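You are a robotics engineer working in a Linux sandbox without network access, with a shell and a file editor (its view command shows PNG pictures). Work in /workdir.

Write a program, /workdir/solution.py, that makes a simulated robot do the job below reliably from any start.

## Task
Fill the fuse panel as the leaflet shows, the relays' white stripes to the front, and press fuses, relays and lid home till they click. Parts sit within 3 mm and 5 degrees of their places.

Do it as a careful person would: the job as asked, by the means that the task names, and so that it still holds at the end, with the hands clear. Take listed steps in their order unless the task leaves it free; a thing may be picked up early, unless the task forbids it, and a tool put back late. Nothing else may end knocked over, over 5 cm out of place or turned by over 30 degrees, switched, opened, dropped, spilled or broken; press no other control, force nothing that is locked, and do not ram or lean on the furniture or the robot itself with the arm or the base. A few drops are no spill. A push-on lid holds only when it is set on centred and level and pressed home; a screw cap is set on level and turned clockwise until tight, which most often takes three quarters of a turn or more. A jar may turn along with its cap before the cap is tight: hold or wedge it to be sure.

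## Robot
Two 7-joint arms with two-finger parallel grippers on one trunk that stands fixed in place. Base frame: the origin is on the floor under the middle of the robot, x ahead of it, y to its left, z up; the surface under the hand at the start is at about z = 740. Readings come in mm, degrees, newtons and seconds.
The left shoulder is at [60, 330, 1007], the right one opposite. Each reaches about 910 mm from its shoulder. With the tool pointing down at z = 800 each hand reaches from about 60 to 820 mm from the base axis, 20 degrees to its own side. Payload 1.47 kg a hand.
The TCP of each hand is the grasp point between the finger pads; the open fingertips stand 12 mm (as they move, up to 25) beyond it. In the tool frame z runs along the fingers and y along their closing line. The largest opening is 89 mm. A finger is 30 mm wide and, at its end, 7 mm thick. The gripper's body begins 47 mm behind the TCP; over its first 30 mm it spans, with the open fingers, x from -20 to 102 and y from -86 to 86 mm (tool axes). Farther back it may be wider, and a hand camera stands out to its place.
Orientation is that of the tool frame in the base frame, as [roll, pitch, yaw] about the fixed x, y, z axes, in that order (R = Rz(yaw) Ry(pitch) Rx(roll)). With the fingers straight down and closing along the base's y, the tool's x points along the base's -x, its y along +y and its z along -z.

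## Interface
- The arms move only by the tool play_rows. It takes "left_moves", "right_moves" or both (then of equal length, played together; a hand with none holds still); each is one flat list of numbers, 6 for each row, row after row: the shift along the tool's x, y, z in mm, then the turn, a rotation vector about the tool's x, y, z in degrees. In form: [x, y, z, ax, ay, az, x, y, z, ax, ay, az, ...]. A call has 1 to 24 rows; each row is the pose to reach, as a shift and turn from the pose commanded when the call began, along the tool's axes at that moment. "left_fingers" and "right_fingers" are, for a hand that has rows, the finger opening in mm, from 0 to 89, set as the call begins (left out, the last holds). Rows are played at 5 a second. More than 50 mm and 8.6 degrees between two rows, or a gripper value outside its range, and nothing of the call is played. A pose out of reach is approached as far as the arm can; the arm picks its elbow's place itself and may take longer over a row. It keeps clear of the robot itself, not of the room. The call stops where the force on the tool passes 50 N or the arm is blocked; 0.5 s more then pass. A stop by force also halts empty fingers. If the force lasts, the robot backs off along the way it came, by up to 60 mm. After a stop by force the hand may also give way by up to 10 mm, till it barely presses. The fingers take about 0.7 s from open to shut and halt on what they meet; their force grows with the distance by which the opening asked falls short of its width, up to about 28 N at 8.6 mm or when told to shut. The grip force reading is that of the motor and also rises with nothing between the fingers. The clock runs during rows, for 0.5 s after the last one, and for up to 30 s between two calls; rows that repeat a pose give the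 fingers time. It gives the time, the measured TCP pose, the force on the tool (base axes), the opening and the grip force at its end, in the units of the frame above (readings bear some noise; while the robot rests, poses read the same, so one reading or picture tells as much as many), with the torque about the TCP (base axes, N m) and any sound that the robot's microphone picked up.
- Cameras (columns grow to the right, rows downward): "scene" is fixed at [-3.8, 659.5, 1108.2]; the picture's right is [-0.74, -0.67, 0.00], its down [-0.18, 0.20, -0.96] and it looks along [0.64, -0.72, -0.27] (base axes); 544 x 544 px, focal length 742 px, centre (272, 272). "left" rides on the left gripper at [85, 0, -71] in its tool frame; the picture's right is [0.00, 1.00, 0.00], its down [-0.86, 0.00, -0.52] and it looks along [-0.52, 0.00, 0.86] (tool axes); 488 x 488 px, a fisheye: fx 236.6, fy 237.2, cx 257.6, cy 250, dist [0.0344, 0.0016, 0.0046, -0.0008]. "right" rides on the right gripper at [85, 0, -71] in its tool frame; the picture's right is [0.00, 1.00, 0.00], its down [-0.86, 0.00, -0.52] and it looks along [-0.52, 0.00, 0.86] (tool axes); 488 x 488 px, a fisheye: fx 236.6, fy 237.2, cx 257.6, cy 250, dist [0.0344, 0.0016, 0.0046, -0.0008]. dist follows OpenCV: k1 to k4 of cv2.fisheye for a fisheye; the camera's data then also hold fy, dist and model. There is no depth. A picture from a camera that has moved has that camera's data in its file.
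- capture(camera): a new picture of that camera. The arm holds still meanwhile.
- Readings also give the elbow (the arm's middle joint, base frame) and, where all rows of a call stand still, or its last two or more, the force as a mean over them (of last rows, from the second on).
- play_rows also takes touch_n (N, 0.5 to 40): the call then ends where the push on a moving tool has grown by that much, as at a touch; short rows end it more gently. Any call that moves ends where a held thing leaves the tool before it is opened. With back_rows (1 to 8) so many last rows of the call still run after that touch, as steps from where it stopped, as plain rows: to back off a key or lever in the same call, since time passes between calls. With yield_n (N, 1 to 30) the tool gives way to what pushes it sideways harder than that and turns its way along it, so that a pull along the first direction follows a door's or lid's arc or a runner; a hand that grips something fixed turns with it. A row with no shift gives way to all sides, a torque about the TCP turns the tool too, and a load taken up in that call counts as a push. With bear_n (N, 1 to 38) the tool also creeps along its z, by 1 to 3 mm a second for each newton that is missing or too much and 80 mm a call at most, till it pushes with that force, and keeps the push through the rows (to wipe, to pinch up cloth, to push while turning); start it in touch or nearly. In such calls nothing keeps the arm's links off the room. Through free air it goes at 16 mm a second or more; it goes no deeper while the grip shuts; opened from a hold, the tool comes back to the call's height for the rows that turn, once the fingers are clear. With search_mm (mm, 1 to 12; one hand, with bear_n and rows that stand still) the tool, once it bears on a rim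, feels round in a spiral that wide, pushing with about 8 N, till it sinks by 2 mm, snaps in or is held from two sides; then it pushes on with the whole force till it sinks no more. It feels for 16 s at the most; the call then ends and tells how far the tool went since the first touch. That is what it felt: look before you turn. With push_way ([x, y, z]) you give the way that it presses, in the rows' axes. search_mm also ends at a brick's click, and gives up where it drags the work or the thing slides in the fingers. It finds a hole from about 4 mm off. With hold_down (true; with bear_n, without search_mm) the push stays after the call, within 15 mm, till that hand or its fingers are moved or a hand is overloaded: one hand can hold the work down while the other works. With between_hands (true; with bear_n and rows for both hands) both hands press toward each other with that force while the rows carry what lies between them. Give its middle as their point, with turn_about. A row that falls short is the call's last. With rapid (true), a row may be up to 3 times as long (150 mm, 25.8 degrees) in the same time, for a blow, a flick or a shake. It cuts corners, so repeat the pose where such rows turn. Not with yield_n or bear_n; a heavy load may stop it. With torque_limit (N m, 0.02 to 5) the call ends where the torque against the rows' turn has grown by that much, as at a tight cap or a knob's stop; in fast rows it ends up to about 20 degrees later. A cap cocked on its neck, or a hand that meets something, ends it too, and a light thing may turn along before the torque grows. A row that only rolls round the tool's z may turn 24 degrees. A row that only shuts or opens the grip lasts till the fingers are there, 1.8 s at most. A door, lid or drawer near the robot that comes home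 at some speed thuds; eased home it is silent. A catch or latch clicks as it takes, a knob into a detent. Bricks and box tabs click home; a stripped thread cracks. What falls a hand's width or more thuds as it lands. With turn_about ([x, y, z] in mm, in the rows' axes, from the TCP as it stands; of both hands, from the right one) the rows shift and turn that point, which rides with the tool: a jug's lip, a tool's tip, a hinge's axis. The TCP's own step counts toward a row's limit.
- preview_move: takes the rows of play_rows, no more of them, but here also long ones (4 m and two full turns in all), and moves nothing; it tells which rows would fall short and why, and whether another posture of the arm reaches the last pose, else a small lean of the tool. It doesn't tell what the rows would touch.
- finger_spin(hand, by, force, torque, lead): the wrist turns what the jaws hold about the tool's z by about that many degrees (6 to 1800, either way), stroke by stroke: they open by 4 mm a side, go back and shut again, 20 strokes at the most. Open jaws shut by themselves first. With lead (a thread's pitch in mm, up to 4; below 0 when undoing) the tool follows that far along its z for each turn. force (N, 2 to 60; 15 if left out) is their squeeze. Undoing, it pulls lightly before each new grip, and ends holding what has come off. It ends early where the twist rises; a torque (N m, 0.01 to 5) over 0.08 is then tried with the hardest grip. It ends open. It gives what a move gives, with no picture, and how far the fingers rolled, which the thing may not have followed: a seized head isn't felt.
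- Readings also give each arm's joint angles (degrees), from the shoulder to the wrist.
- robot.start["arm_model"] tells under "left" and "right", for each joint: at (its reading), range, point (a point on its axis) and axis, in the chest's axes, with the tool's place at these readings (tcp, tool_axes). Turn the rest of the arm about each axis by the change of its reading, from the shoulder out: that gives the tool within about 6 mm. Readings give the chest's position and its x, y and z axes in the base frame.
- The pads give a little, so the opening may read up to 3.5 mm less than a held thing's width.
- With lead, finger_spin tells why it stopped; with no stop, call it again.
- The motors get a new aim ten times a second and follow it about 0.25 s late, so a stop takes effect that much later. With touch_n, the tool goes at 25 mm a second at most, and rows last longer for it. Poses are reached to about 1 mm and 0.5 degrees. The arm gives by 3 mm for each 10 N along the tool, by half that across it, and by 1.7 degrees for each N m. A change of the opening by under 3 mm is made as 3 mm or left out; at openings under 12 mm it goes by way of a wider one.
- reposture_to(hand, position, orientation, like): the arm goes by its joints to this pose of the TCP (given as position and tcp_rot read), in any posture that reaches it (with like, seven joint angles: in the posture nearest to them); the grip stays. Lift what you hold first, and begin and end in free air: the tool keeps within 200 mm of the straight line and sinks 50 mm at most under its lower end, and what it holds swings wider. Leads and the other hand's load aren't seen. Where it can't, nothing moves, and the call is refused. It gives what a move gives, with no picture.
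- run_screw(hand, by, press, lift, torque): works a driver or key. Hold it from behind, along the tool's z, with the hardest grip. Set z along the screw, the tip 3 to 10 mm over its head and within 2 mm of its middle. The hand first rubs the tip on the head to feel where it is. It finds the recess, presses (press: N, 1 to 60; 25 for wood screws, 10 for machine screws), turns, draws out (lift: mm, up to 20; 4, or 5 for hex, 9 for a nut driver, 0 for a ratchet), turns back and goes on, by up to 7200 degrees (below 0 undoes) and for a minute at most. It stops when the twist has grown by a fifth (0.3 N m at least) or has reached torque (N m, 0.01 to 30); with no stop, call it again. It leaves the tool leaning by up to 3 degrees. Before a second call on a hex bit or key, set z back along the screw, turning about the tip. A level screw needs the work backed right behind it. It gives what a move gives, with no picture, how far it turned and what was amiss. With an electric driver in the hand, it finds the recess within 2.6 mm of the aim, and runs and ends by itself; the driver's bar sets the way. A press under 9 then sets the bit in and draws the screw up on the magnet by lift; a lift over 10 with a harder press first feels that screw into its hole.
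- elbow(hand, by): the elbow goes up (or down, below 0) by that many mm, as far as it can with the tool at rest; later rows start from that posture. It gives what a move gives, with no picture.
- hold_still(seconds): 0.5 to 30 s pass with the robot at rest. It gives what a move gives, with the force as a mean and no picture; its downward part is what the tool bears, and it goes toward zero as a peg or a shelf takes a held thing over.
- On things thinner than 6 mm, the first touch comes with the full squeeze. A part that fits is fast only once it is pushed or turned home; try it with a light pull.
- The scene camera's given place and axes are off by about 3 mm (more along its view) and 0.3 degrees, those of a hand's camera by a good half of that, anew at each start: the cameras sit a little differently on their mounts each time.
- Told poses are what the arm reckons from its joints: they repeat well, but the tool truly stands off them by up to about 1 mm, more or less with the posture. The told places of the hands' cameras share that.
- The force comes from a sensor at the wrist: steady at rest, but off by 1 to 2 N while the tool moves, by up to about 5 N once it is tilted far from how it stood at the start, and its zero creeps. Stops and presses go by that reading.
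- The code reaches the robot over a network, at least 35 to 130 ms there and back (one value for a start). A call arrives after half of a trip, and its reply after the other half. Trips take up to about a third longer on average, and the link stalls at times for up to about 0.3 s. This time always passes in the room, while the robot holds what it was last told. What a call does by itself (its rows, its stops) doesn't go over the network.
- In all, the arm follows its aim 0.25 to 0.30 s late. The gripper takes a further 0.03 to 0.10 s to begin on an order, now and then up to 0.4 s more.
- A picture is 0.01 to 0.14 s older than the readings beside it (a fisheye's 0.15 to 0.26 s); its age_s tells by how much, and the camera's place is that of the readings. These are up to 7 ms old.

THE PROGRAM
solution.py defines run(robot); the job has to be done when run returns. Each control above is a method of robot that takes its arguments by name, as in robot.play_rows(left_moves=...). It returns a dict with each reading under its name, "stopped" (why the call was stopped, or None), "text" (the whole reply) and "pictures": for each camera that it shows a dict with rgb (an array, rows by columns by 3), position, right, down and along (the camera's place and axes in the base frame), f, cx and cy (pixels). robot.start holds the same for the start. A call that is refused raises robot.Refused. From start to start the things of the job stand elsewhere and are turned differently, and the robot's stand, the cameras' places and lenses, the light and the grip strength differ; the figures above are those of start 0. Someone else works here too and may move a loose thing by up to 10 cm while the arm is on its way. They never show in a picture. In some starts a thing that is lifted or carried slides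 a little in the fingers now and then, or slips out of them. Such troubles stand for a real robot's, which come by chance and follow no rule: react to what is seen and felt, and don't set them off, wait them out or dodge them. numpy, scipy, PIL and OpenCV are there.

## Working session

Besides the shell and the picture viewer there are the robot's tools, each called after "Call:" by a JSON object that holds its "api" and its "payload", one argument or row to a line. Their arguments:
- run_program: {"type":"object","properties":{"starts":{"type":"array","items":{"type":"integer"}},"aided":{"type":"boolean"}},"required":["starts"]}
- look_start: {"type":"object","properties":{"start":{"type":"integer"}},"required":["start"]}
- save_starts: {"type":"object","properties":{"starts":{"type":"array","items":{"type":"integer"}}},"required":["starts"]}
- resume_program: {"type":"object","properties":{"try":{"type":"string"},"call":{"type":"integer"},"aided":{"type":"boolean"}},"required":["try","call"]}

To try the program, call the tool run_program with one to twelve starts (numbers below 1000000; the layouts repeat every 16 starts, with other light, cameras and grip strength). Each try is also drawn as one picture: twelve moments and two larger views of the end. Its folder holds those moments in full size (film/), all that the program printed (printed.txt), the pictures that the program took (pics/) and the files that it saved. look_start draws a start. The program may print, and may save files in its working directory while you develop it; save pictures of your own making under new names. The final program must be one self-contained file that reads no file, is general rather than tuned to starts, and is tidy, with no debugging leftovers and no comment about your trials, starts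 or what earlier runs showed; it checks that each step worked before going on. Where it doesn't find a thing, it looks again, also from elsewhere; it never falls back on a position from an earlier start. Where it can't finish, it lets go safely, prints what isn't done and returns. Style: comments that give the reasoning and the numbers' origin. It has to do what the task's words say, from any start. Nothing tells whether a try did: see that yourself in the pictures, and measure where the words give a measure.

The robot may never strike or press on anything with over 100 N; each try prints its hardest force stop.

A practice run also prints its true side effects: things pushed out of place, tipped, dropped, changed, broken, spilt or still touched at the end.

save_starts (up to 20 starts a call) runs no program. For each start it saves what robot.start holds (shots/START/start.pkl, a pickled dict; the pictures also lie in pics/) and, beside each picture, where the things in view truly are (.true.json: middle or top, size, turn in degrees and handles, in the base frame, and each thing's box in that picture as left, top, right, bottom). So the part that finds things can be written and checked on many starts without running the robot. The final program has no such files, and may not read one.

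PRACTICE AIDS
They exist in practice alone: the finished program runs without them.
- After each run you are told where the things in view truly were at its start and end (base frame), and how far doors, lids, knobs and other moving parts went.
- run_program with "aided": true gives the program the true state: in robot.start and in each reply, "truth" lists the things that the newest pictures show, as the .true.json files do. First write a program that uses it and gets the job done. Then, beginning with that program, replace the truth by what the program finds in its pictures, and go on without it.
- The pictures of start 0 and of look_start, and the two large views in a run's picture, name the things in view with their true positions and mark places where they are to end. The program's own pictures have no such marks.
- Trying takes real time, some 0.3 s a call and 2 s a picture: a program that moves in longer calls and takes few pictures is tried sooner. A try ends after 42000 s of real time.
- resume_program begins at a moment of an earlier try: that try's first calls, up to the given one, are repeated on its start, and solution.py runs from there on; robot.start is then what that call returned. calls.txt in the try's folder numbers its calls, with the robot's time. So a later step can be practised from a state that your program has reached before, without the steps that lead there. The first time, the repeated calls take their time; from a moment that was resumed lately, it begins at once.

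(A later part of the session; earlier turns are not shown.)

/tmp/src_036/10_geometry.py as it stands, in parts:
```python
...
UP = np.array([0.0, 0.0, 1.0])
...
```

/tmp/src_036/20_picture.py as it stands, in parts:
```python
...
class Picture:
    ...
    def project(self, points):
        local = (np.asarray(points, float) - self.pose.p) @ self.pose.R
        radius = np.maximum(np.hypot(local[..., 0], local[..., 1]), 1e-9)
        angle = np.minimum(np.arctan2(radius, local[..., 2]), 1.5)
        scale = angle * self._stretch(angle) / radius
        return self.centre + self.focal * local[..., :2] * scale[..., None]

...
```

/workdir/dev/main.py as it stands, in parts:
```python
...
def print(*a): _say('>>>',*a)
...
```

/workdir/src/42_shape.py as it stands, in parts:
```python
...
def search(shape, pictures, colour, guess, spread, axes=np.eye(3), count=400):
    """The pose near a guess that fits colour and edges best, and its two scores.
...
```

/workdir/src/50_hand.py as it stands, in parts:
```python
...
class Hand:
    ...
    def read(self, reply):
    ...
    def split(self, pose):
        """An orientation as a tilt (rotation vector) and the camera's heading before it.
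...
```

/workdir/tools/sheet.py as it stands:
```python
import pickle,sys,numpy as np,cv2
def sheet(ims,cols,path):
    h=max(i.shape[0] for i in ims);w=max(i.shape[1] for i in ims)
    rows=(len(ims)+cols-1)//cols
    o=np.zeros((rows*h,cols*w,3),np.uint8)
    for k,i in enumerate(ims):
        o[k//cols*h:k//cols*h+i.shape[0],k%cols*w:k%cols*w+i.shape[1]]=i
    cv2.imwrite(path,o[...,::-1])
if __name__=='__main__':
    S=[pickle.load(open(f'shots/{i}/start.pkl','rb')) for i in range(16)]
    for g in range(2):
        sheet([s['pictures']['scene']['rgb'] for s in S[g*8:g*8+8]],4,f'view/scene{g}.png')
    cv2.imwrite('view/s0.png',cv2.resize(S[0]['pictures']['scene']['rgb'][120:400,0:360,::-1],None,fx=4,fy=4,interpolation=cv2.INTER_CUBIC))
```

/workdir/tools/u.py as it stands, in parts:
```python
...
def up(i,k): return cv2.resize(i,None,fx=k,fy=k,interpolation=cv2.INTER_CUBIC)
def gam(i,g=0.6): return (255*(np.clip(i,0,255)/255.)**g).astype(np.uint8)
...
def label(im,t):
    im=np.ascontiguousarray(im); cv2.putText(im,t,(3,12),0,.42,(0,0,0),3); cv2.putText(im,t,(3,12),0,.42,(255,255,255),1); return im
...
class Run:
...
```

```bash
cd /workdir && cat > tools/st.py <<'EOF'
import re,glob,sys
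# one line per part that needed more than the plain recovery
for t in sorted(glob.glob('/workdir/runs/%s*/trace.txt'%sys.argv[1])):
    L=open(t).read().split('\n'); parts=[]
    for l in L:
        if '=====' in l: parts.append([l])
        elif parts: parts[-1].append(l)
    ok=0
    for P in parts:
        ev=[]
        for l in P[1:]:
            if '>>>' in l:
                m=l.split('>>>')[1].strip(); m=m.split(': ',1)[-1] if 'GAVE' not in m else 'GAVE UP'+m.split(')')[-1]
                ev.append(m.replace('the fingers met something on the way down','BUMP').replace('it is no longer where it was seen','GONE').replace('it slipped out of the fingers','SLIP').replace('the fingers ','')[:48])
            elif ' picked' in l: ev.append('p')
            elif 'free_up' in l: ev.append('F')
            elif 'shift_fuse' in l: ev.append('S')
            elif '] survey' in l: ev.append('survey')
            elif 'press miss' in l: ev.append('m')
            elif 'press CLICK' in l: ev.append('OK')
            elif 'resists False' in l: ev.append('loose')
            elif 'Traceback' in l or 'Error' in l: ev.append(l[-80:])
            elif 'hardest at' in l and int(re.search(r'hardest at (\d+)',l).group(1))>60: ev.append('HARD'+re.search(r'hardest at (\d+)',l).group(1))
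        good=ev[-1:]==['OK']; ok+=good
        odd=[e for e in ev if e not in ('p','S','OK','F') and not e.startswith('DROP')]
        if not good or len(odd)>int(sys.argv[2] if len(sys.argv)>2 else 1):
            out=[]
            for e in ev:
                if out and out[-1][0]==e: out[-1][1]+=1
                else: out.append([e,1])
            print('  ',' '.join(P[0].split()[:1]+P[0].split()[3:6]),':',', '.join(e+('*%d'%n if n>1 else '') for e,n in out)[:330])
    print(t.split('/')[-2],'ok',ok,'of',len(parts),L[-2][:60])
EOF
python3 tools/st.py 038
```

```text
   [46 relay grey -66 : p, DROP approach, survey*3, GAVE UP it is nowhere to be seen
   [1283 blade orange -49 : p, DROP lift, BUMP*2, S, F, p*2, OK
   [1462 blade yellow -15 : p, DROP approach, S, GONE, S, GONE, S, F, GONE, S, F, GONE, S, F, GONE, S, F, p, S, p*2, m, OK
   [2250 blade red -15 : p, DROP lift, p, the left hand does not get to [ 606. -115.  826., S, p*2, m, OK
038_start200 ok 13 of 14 [2647 3269s] end real 2670 pictures 414 step ('lid', 'black'
   [273 relay black 0 : p*3, DROP approach, survey*3, p, HARD64, the right hand was stopped: stopped in row 3 (ri, the right hand was stopped: stopped in row 5 (ri*3, survey*3, GAVE UP it is nowhere to be seen
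   [1908 maxi green 75 : p, DROP approach, S, F, p, S, p*2, m, SLIP, S, F, p*2, m*4, it does not find its way in, the table is not where it should be set down*3, p, m*4, it does not find its way in, the table is not where it should be set down*3, p, m*4, it does not find its way in, the table is not where it should be set down*3, p, SLIP, p, m*4, it doe
   [4359 blade red -83 : p, DROP approach, S, F, GONE, S, F, GONE, S, F, GONE, S, F, GONE, S, F, GONE, S, F, GONE, S, F, GONE, S, F, GONE, S, F, BUMP, S, F, GONE, S, shut to 0.0 mm, survey, S, F, BUMP, survey, p, OK
   [5072 blade orange -49 : p, DROP near, p, it has turned in the fingers, GONE, p, loose, the right hand does not get to [690. -81. 823.], p, m*4, loose, m*3, it does not find its way in, p, m*3, loose, m, it does not find its way in, GONE*2, S, F, p*2, m*3, loose, it does not find its way in, p, m, loose*2, m, it does not find its way in, p, it has turne
038_start201 ok 4 of 7 [6661 8260s] end real 7000 pictures 915 step ('blade', 'oran
   [237 relay black 0 : p, DROP hover, the right hand was stopped: stopped in row 13 (r, survey, p*2, OK
   [486 relay green 66 : p, DROP approach, BUMP*2, F, p*4, OK
   [970 blade red -83 : p, DROP approach, BUMP*2, S, F, p*2, SLIP, S, F, BUMP, S, shut to 0.0 mm, S, shut to 0.0 mm, S, F, BUMP, survey, p, OK
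   [1629 blade yellow -15 : p, DROP approach, S, F, GONE, S, F, GONE, S, F, GONE, S, F, GONE, S, F, GONE, S, F, GONE, S, F, GONE, S, F, BUMP, S, F, BUMP, S, F, BUMP, survey, S, F, BUMP, survey, p, OK
   [2566 blade red -15 : survey, S, shut to 0.0 mm, S, shut to 0.0 mm, S, F, BUMP, S, F, BUMP, survey, S, F, shut to 0.0 mm, survey, S, F, p*2, DROP approach, S, BUMP, S, BUMP, S, F, p, S, p, shut to 0.0 mm*2, S, F, p*2, OK
   [3596 blade yellow 19 : survey, p, DROP approach, p, it has turned in the fingers, shut to 0.0 mm*2, S, F, p*2, OK
038_start202 ok 14 of 14 [3971 5218s] end real 4173 pictures 662 step ('lid', 'black'
   [47 relay grey -66 : p, DROP hover, survey*2, F, BUMP, F, BUMP, survey, F, BUMP, survey*2, F, BUMP, survey*3, F, BUMP, survey*3, GAVE UP it is nowhere to be seen
   [3039 maxi green 75 : p, DROP approach, S, F, BUMP, S, F, BUMP, survey, S, F, shut to 0.0 mm, survey*2, S, F, BUMP, survey*2, S, F, BUMP, survey*3, GAVE UP it is nowhere to be seen
   [4361 blade orange -49 : p, DROP approach, S, F, BUMP, S, F, BUMP, S, F, BUMP, S, F, GONE, S, F, BUMP, S, F, BUMP, S, F, BUMP, S, F, BUMP, S, F, GONE, S, F, BUMP, survey, S, F, BUMP, survey*2, S, F, BUMP, survey*2, S, BUMP, survey, BUMP, survey, S, BUMP, survey*2, S, BUMP, survey
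038_start203 ok 4 of 7 [6481 7885s] end real 7000 pictures 1451 step ('blade', 'ora
   [49 relay grey -66 : p, DROP approach, survey*2, F, BUMP, survey*2, F, BUMP, survey, F, BUMP, survey*2, F, BUMP, survey*3, F, BUMP, survey*3, GAVE UP it is nowhere to be seen
   [2998 relay black 0 : GONE, p*2, DROP carry, p, the table is not where it should be set down, p, the right hand does not get to [ 717. -179.  833, p*3, HARD79, the right hand was stopped: stopped in row 2 (ri, p*3, HARD109, the right hand was stopped: stopped in row 2 (ri, p, SLIP, p, OK
   [3769 maxi green 75 : p, DROP hover, BUMP*2, survey, S, F, p*2, OK
   [4024 maxi blue 75 : p, DROP approach, F, BUMP, F, BUMP, survey, F, BUMP, survey, F, BUMP, survey, F, BUMP, survey, F, BUMP, survey, F, BUMP, survey, F, BUMP, F, BUMP, survey, F, BUMP, survey, F, BUMP, survey*2, F, BUMP, survey*3, F, BUMP, survey
038_start204 ok 3 of 5 [7001 8364s] end real 6693 pictures 1546 step ('maxi', 'blue
   [47 relay grey -66 : p, DROP approach, survey*2, p*4, OK
   [699 relay black 0 : p, DROP approach, survey*3, p, HARD66, the right hand was stopped: stopped in row 3 (ri, the right hand was stopped: stopped in row 4 (ri*2, SLIP, the right hand was stopped: stopped in row 4 (ri*2, survey*3, shut to 24.5 mm, survey*3, p, the right hand was stopped: stopped in row 3 (ri, the right hand was stopped: stopped in ro
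   [4707 maxi green 75 : p, DROP near, p, loose*2, m*2, loose*2, it does not find its way in, p, loose, SLIP, S, p*2, loose*4, it does not find its way in, p, loose*4, it does not find its way in, p, m, loose*4, it does not find its way in, S, F, p*2, m*4, it does not find its way in, the table is not where it should be set down*3, p, loose*2, m*2, loos
038_start205 ok 2 of 4 [7001 8084s] end real 6707 pictures 1162 step ('maxi', 'gree
   [50 relay grey -66 : p, DROP approach, p*3, SLIP, GONE, survey, p*3, OK
   [790 relay green 66 : p*3, DROP hover, survey, the right hand was stopped: stopped in row 5 (ri, survey, p, OK
   [1057 maxi green 75 : p, DROP lift, shut to 34.4 mm, BUMP, shut to 34.4 mm*2, BUMP*2, shut to 34.4 mm*2, F, p, S, BUMP, S, shut to 34.4 mm, S, F, BUMP, survey*2, S, shut to 34.0 mm, survey*3, S, F, BUMP, S, F, BUMP, survey*2, S, F, p, S, BUMP, S, shut to 34.4 mm, survey, S, BUMP, GAVE UP too many attempts went wrong
   [2302 maxi blue 75 : p, DROP approach, survey*2, S, F, BUMP, survey*2, S, F, BUMP, survey*2, S, F, BUMP, survey*3, S, F, BUMP, survey*3, S, F, BUMP, survey*3, shut to 0.0 mm, the left hand was stopped: stopped in row 3 (lef, survey*3, S, BUMP, survey*2
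038_start206 ok 3 of 5 [6952 8683s] end real 7002 pictures 1584 step ('maxi', 'blue
   [49 relay grey -66 : p, DROP hover, survey, the right hand does not get to [ 661. -220.  842, survey, the right hand does not get to [ 661. -220.  842, survey, the right hand does not get to [ 661. -220.  842, survey, the right hand does not get to [ 661. -220.  842, survey, the right hand does not get to [ 661. -220.  842, survey, the right hand do
   [4327 maxi blue 75 : p, DROP carry, S, BUMP, S, BUMP, S, F, p*2, it has turned in the fingers, p, OK
   [4669 blade orange -49 : p, DROP carry, BUMP*3, p, loose*2, m*15, it does not find its way in, survey, S, p*2, OK
   [5400 blade yellow -15 : p, DROP hover, BUMP, S, F, GONE, S, F, p*2, OK
   [5614 blade blue 19 : p, DROP approach, S, F, BUMP, survey, p, OK
   [6156 blade red -15 : p, DROP lift, BUMP*2, S, F, p, S, p*2
038_start207 ok 10 of 12 [6332 7489s] end real 7000 pictures 1175 step ('blade', 'red
```

```bash
cd /workdir && grep -h "lost at" runs/03[0-6]*/trace.txt | cut -c1-60 | tr '\n' ';'; echo; cat > tools/drops.py <<'EOF'
exec(open('/workdir/tools/u.py').read())
import re
def cases(prefix):
    for d in sorted(glob.glob('/workdir/runs/%s*'%prefix)):
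        n=d.split('/')[-1]; L=open(d+'/trace.txt').read().split('\n'); R=None; step=None
        for i,l in enumerate(L):
            if '=====' in l: step=l.split()[3:5]
            if 'lost at' in l:
                R=R or Run(n); call=int(l[1:].split()[0]); at=np.array([float(v) for v in l.split('lost at')[1].split()[:3]])
                ks=[k for k,e in enumerate(R.E) if e['call']>call]
                if not ks: continue
                rest=[]
                for q in L[i+1:]:
                    if '=====' in q or ' picked' in q: break
                    rest.append(q)
                trouble=sum('>>>' in q or '] survey' in q for q in rest)
                T=[t for k in ks[:3] for t in R.E[k]['truth'] or [] if t['name'].startswith(step[1]+' '+step[0])]
                t=min(T,key=lambda t:np.linalg.norm((t['centre']-at)[:2])) if T else None
                yield n,R,ks[0],step,at,t,trouble
if __name__=='__main__':
    ims=[]; tot=0
    for n,R,k,step,at,t,trouble in cases(sys.argv[1]):
        tot+=1
        if not trouble: continue
        p=R[k]; c=np.array(t['centre'] if t and np.linalg.norm((t['centre']-at)[:2])<150 else [*at[:2],770],float)
        u=np.clip(p.project(c).round().astype(int),45,443)
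        im=label(gam(up(p.rgb[u[1]-45:u[1]+45,u[0]-45:u[0]+45],2.3),.7),'%s #%d %s%s z%.0f t%s'%(n[9:],k,step[1][:3],step[0][:2],c[2],t and t['tilt']))
        ims.append(im)
    print(tot,len(ims))
    ims+=[np.zeros_like(ims[0])]*(-len(ims)%8)
    cv2.imwrite('/tmp/o.png',np.vstack([np.hstack(ims[i:i+8]) for i in range(0,len(ims),8)])[...,::-1])
EOF
python3 tools/drops.py 038
```

```text
[314 428s]   lost at 632 -358 839 right heard: thud; stopped;[1029 1264s]   lost at 490 -131 847 right stopped in row 15 ;[189 257s]   lost at 535 -190 842 right stopped in row 6 (ri;[261 365s]   lost at 571 -190 838 right heard: thud; stopped;[841 1060s]   lost at 677 -104 824 right stopped in row 6 (r;[409 538s]   lost at 540 -103 837 left stopped in row 16 (le;[362 427s]   lost at 489 -106 840 left stopped in row 13 (le;[242 302s]   lost at 596 -206 838 right stopped in row 4 (ri;[114 169s]   lost at 465 -260 839 right heard: thud; stopped;
79 31
```

View /tmp/o.png

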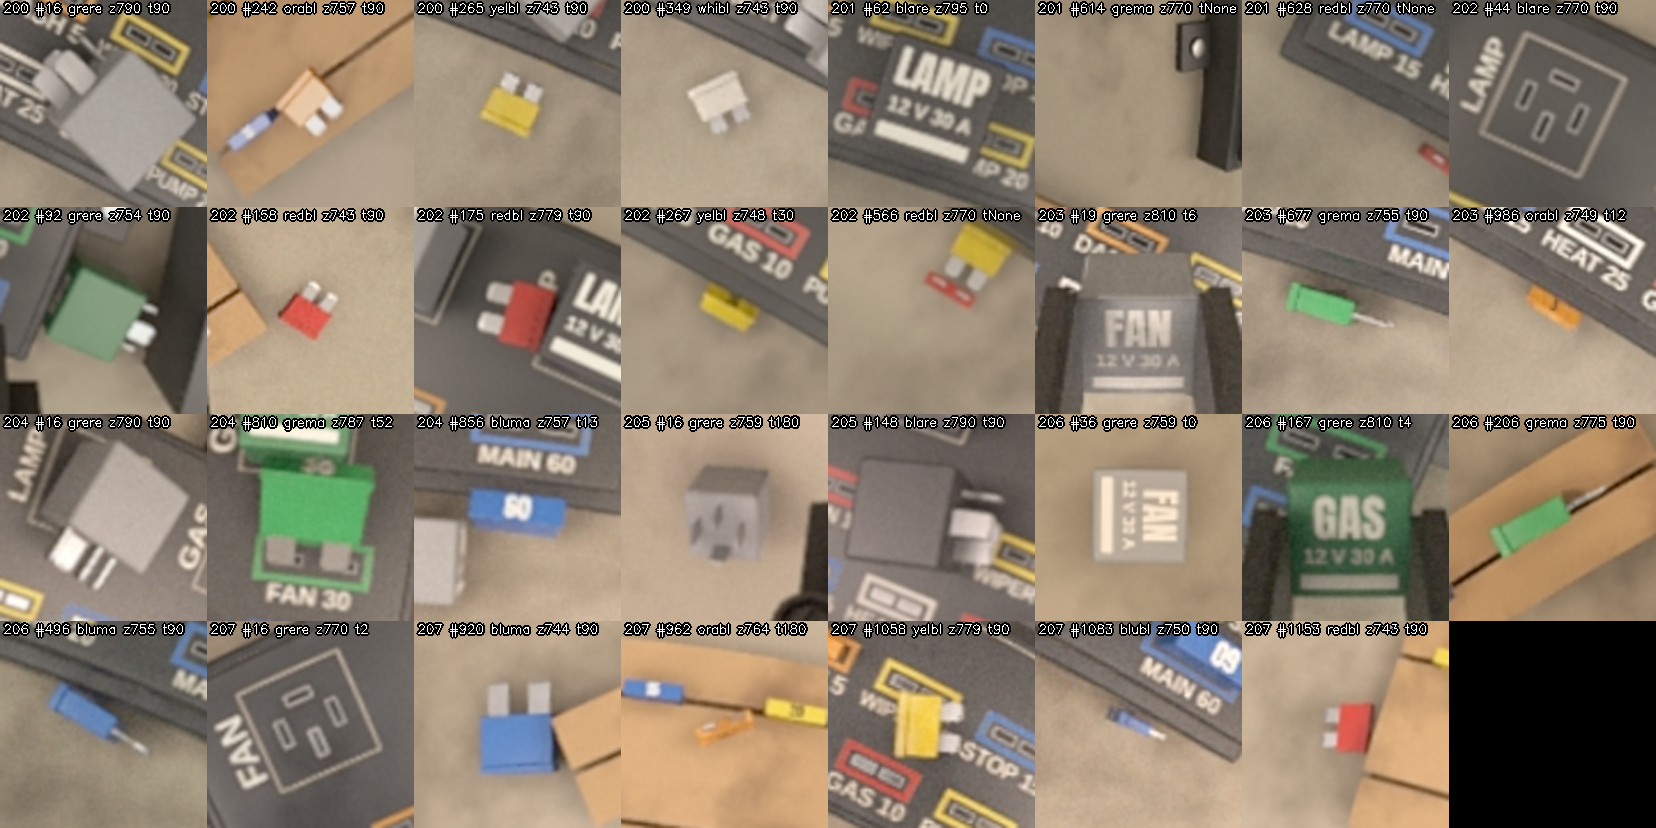

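```bash
cd /workdir; ls; wc -l src/*.py dev/*.py; cat mk.sh; cat src/10_geometry.py src/20_picture.py
```

```text
__pycache__
dev
mk.sh
pics
runs
shots
solution.py
src
start0
tools
view
    86 src/10_geometry.py
    97 src/20_picture.py
   117 src/30_panel.py
    59 src/40_colour.py
   161 src/42_shape.py
   204 src/44_find.py
    67 src/48_grips.py
   233 src/50_hand.py
   554 src/60_job.py
    57 dev/base.py
    26 dev/cam.py
    10 dev/e1.py
    13 dev/e10.py
    16 dev/e11.py
    56 dev/e12.py
    20 dev/e2.py
    13 dev/e3.py
    18 dev/e4.py
    12 dev/e5.py
    18 dev/e6.py
    18 dev/e7.py
    29 dev/e8.py
    30 dev/e9.py
    28 dev/guard.py
    93 dev/main.py
    11 dev/near.py
    56 dev/panel0.py
    11 dev/settle.py
    32 dev/stress.py
  2145 total
#!/bin/bash
# usage: mk.sh dev/file.py  -> solution.py = src + guard + file
cat src/*.py dev/guard.py "$1" > solution.py
from collections import namedtuple
from contextlib import suppress
from itertools import product

import cv2
import numpy as np
from scipy.optimize import least_squares
from scipy.spatial.transform import Rotation

UP = np.array([0.0, 0.0, 1.0])
TABLE_Z = 740.0
CLEAR_Z = 810.0      # the lid's handle and a seated relay, the tallest things, end at 804


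class Trouble(Exception):
    """A step did not work out; the message tells what was seen or felt."""


class NotFound(Trouble):
    """A trouble that another attempt would not mend."""


# ------------------------------------------------------------------ geometry

def turn(vector):
    """Rotation matrix of a rotation vector in degrees."""
    return Rotation.from_rotvec(np.asarray(vector, float), degrees=True).as_matrix()


def turn_vector(matrix):
    return Rotation.from_matrix(matrix).as_rotvec(degrees=True)


def spin(degrees):
    return turn(UP * degrees)


def heading(vector):
    return np.degrees(np.arctan2(vector[1], vector[0]))


def level(degrees):
    """Level unit vector with this heading."""
    return spin(degrees)[:, 0]


def wrap(degrees, period=360.0):
    return (degrees + period / 2) % period - period / 2


def unit(vector):
    return vector / np.maximum(np.linalg.norm(vector, axis=-1, keepdims=True), 1e-9)


class Pose:
    """A frame: place p and axes R (as columns). A * B is B, given in A, in A's parent."""

    def __init__(self, p, R=np.eye(3)):
        self.p, self.R = np.array(p, float), np.array(R, float)

    def __mul__(self, other):
        return Pose(self.at(other.p), self.R @ other.R)

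    def at(self, points):
        return np.asarray(points, float) @ self.R.T + self.p

    def inverse(self):
        return Pose(-self.R.T @ self.p, self.R.T)

    def moved(self, shift, rotation=(0, 0, 0)):
        """Shifted, and turned about its own origin, both along the parent's axes."""
        return Pose(self.p + shift, turn(rotation) @ self.R)

    @property
    def yaw(self):
        return heading(self.R[:, 0])


def tool_axes(towards, lean):
    """Fingers down, leaning to point towards a heading; the camera is on that side."""
    return spin(towards) @ turn([0, -lean, 0]) @ np.diag([1.0, -1.0, -1.0])



def lean_of(axes):
    return np.degrees(np.arctan2(axes[2, 0], -axes[2, 2]))

# ------------------------------------------------------------------ pictures

CAMERA = np.array([85.0, 0.0, -71.0])      # in the tool frame


def finger_length(opening):
    """How far the fingertips stand beyond the TCP: they swing on links 55 mm long."""
    return np.sqrt(55 ** 2 - (opening / 2 - 8.9) ** 2) - 30


class Picture:
    """A hand camera's picture. Its pose has the axes right, down and along."""

    def __init__(self, data, tool, opening, mount):
        self.rgb = data["rgb"].astype(np.float32)
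        self.focal = np.array([data["f"], data["fy"]])
        self.centre = np.array([data["cx"], data["cy"]])
        self.dist = data["dist"]
        self.tool = tool
        axes = np.column_stack([data["right"], data["down"], data["along"]])
        # The camera's told place is a mm off the tool's; only a rigid pair can be calibrated.
        self.told = Pose(tool.at(CAMERA), Rotation.from_matrix(axes).as_matrix())
        self.remount(mount)
        self.colours = self.bare = None          # see relate_to_table

        # Clear is 1 inside the lens's circle, but 0 on the fingers and below their knuckles.
        self.clear = np.zeros(self.rgb.shape[:2], np.float32)
        cv2.circle(self.clear, tuple(map(int, self.centre)), int(1.02 * self.focal[0]), 1, -1)
        self.clear[int(self.centre[1] + .52 * self.focal[1]):] = 0
        for side in (-1, 1):
            for thick, short in ((9, -1), (17, 16), (30, 40)):
                self.hide(tool.at([(x, side * (opening / 2 + y), z)
                                   for x in (-16, 16) for y in (-.6, thick)
                                   for z in (finger_length(opening) - short, -40)]))

    def hide(self, corners):
        """Mark what lies behind a convex thing as telling nothing."""
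        pixels = self.project(corners).round().astype(np.int32)
        cv2.fillConvexPoly(self.clear, cv2.convexHull(pixels), 0)

    def remount(self, mount):
        """Correct the told pose by the mount's error (shift and turn in tool axes)."""
        self.pose = self.told.moved(self.tool.R @ mount[:3], self.tool.R @ mount[3:])

    def _stretch(self, angle):
        k, square = self.dist, angle * angle
        return 1 + square * (k[0] + square * (k[1] + square * (k[2] + square * k[3])))

    def project(self, points):
        local = (np.asarray(points, float) - self.pose.p) @ self.pose.R
        radius = np.maximum(np.hypot(local[..., 0], local[..., 1]), 1e-9)
        angle = np.minimum(np.arctan2(radius, local[..., 2]), 1.5)
        scale = angle * self._stretch(angle) / radius
        return self.centre + self.focal * local[..., :2] * scale[..., None]

    def rays(self, pixels):
        flat = (np.asarray(pixels, float) - self.centre) / self.focal
        angle = bent = np.maximum(np.linalg.norm(flat, axis=-1, keepdims=True), 1e-9)
        for _ in range(6):
            angle = bent / self._stretch(angle)
        local = np.concatenate([flat * np.sin(angle) / bent, np.cos(angle)], -1)
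        return local @ self.pose.R.T

    def at_height(self, pixels, z):
        rays = self.rays(pixels)
        return self.pose.p + rays * (z - self.pose.p[2]) / np.minimum(rays[..., 2:], -1e-3)

    def sample(self, pixels, image=None):
        """Values of the picture (or of an image like it) at fractional pixels."""
        image, how = (self.rgb, cv2.INTER_CUBIC) if image is None else (image, cv2.INTER_LINEAR)
        flat = pixels.reshape(-1, 2).astype(np.float32)
        count = len(flat)
        table = np.vstack([flat, np.zeros((256 - count % 256, 2), np.float32)]).reshape(-1, 256, 2)
        values = cv2.remap(image, table, None, how)
        values = values.reshape((-1,) + image.shape[2:])[:count]
        return values.reshape(pixels.shape[:-1] + image.shape[2:])

    def finger_column(self):
        """The column in which the middle of the shut fingers' ends shows: a dark bar, 12 mm wide."""
        pixels = self.project(self.tool.at([[(15, y, finger_length(0) - short) for short in range(1, 7)]
                                            for y in np.linspace(-9, 9, 91)]))
        slope = np.gradient(self.sample(pixels)[..., 1].mean(1))
        return pixels[[slope[:35].argmin(), 56 + slope[56:].argmax()], :, 0].mean()

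    def plan(self, frame, width, depth, pitch, image=None):
        """The xy plane of a frame as seen from above: x to the right, y up."""
        return self.sample(self.project(frame.at(grid(width, depth, pitch))), image)


def grid(width, depth, pitch):
    """Points of a centred plan, row by row from its back to its front."""
    columns, rows = int(width / pitch), int(depth / pitch)
    x, y = np.meshgrid((np.arange(columns) - (columns - 1) / 2) * pitch,
                       ((rows - 1) / 2 - np.arange(rows)) * pitch)
    return np.dstack([x, y, np.zeros_like(x)])
```

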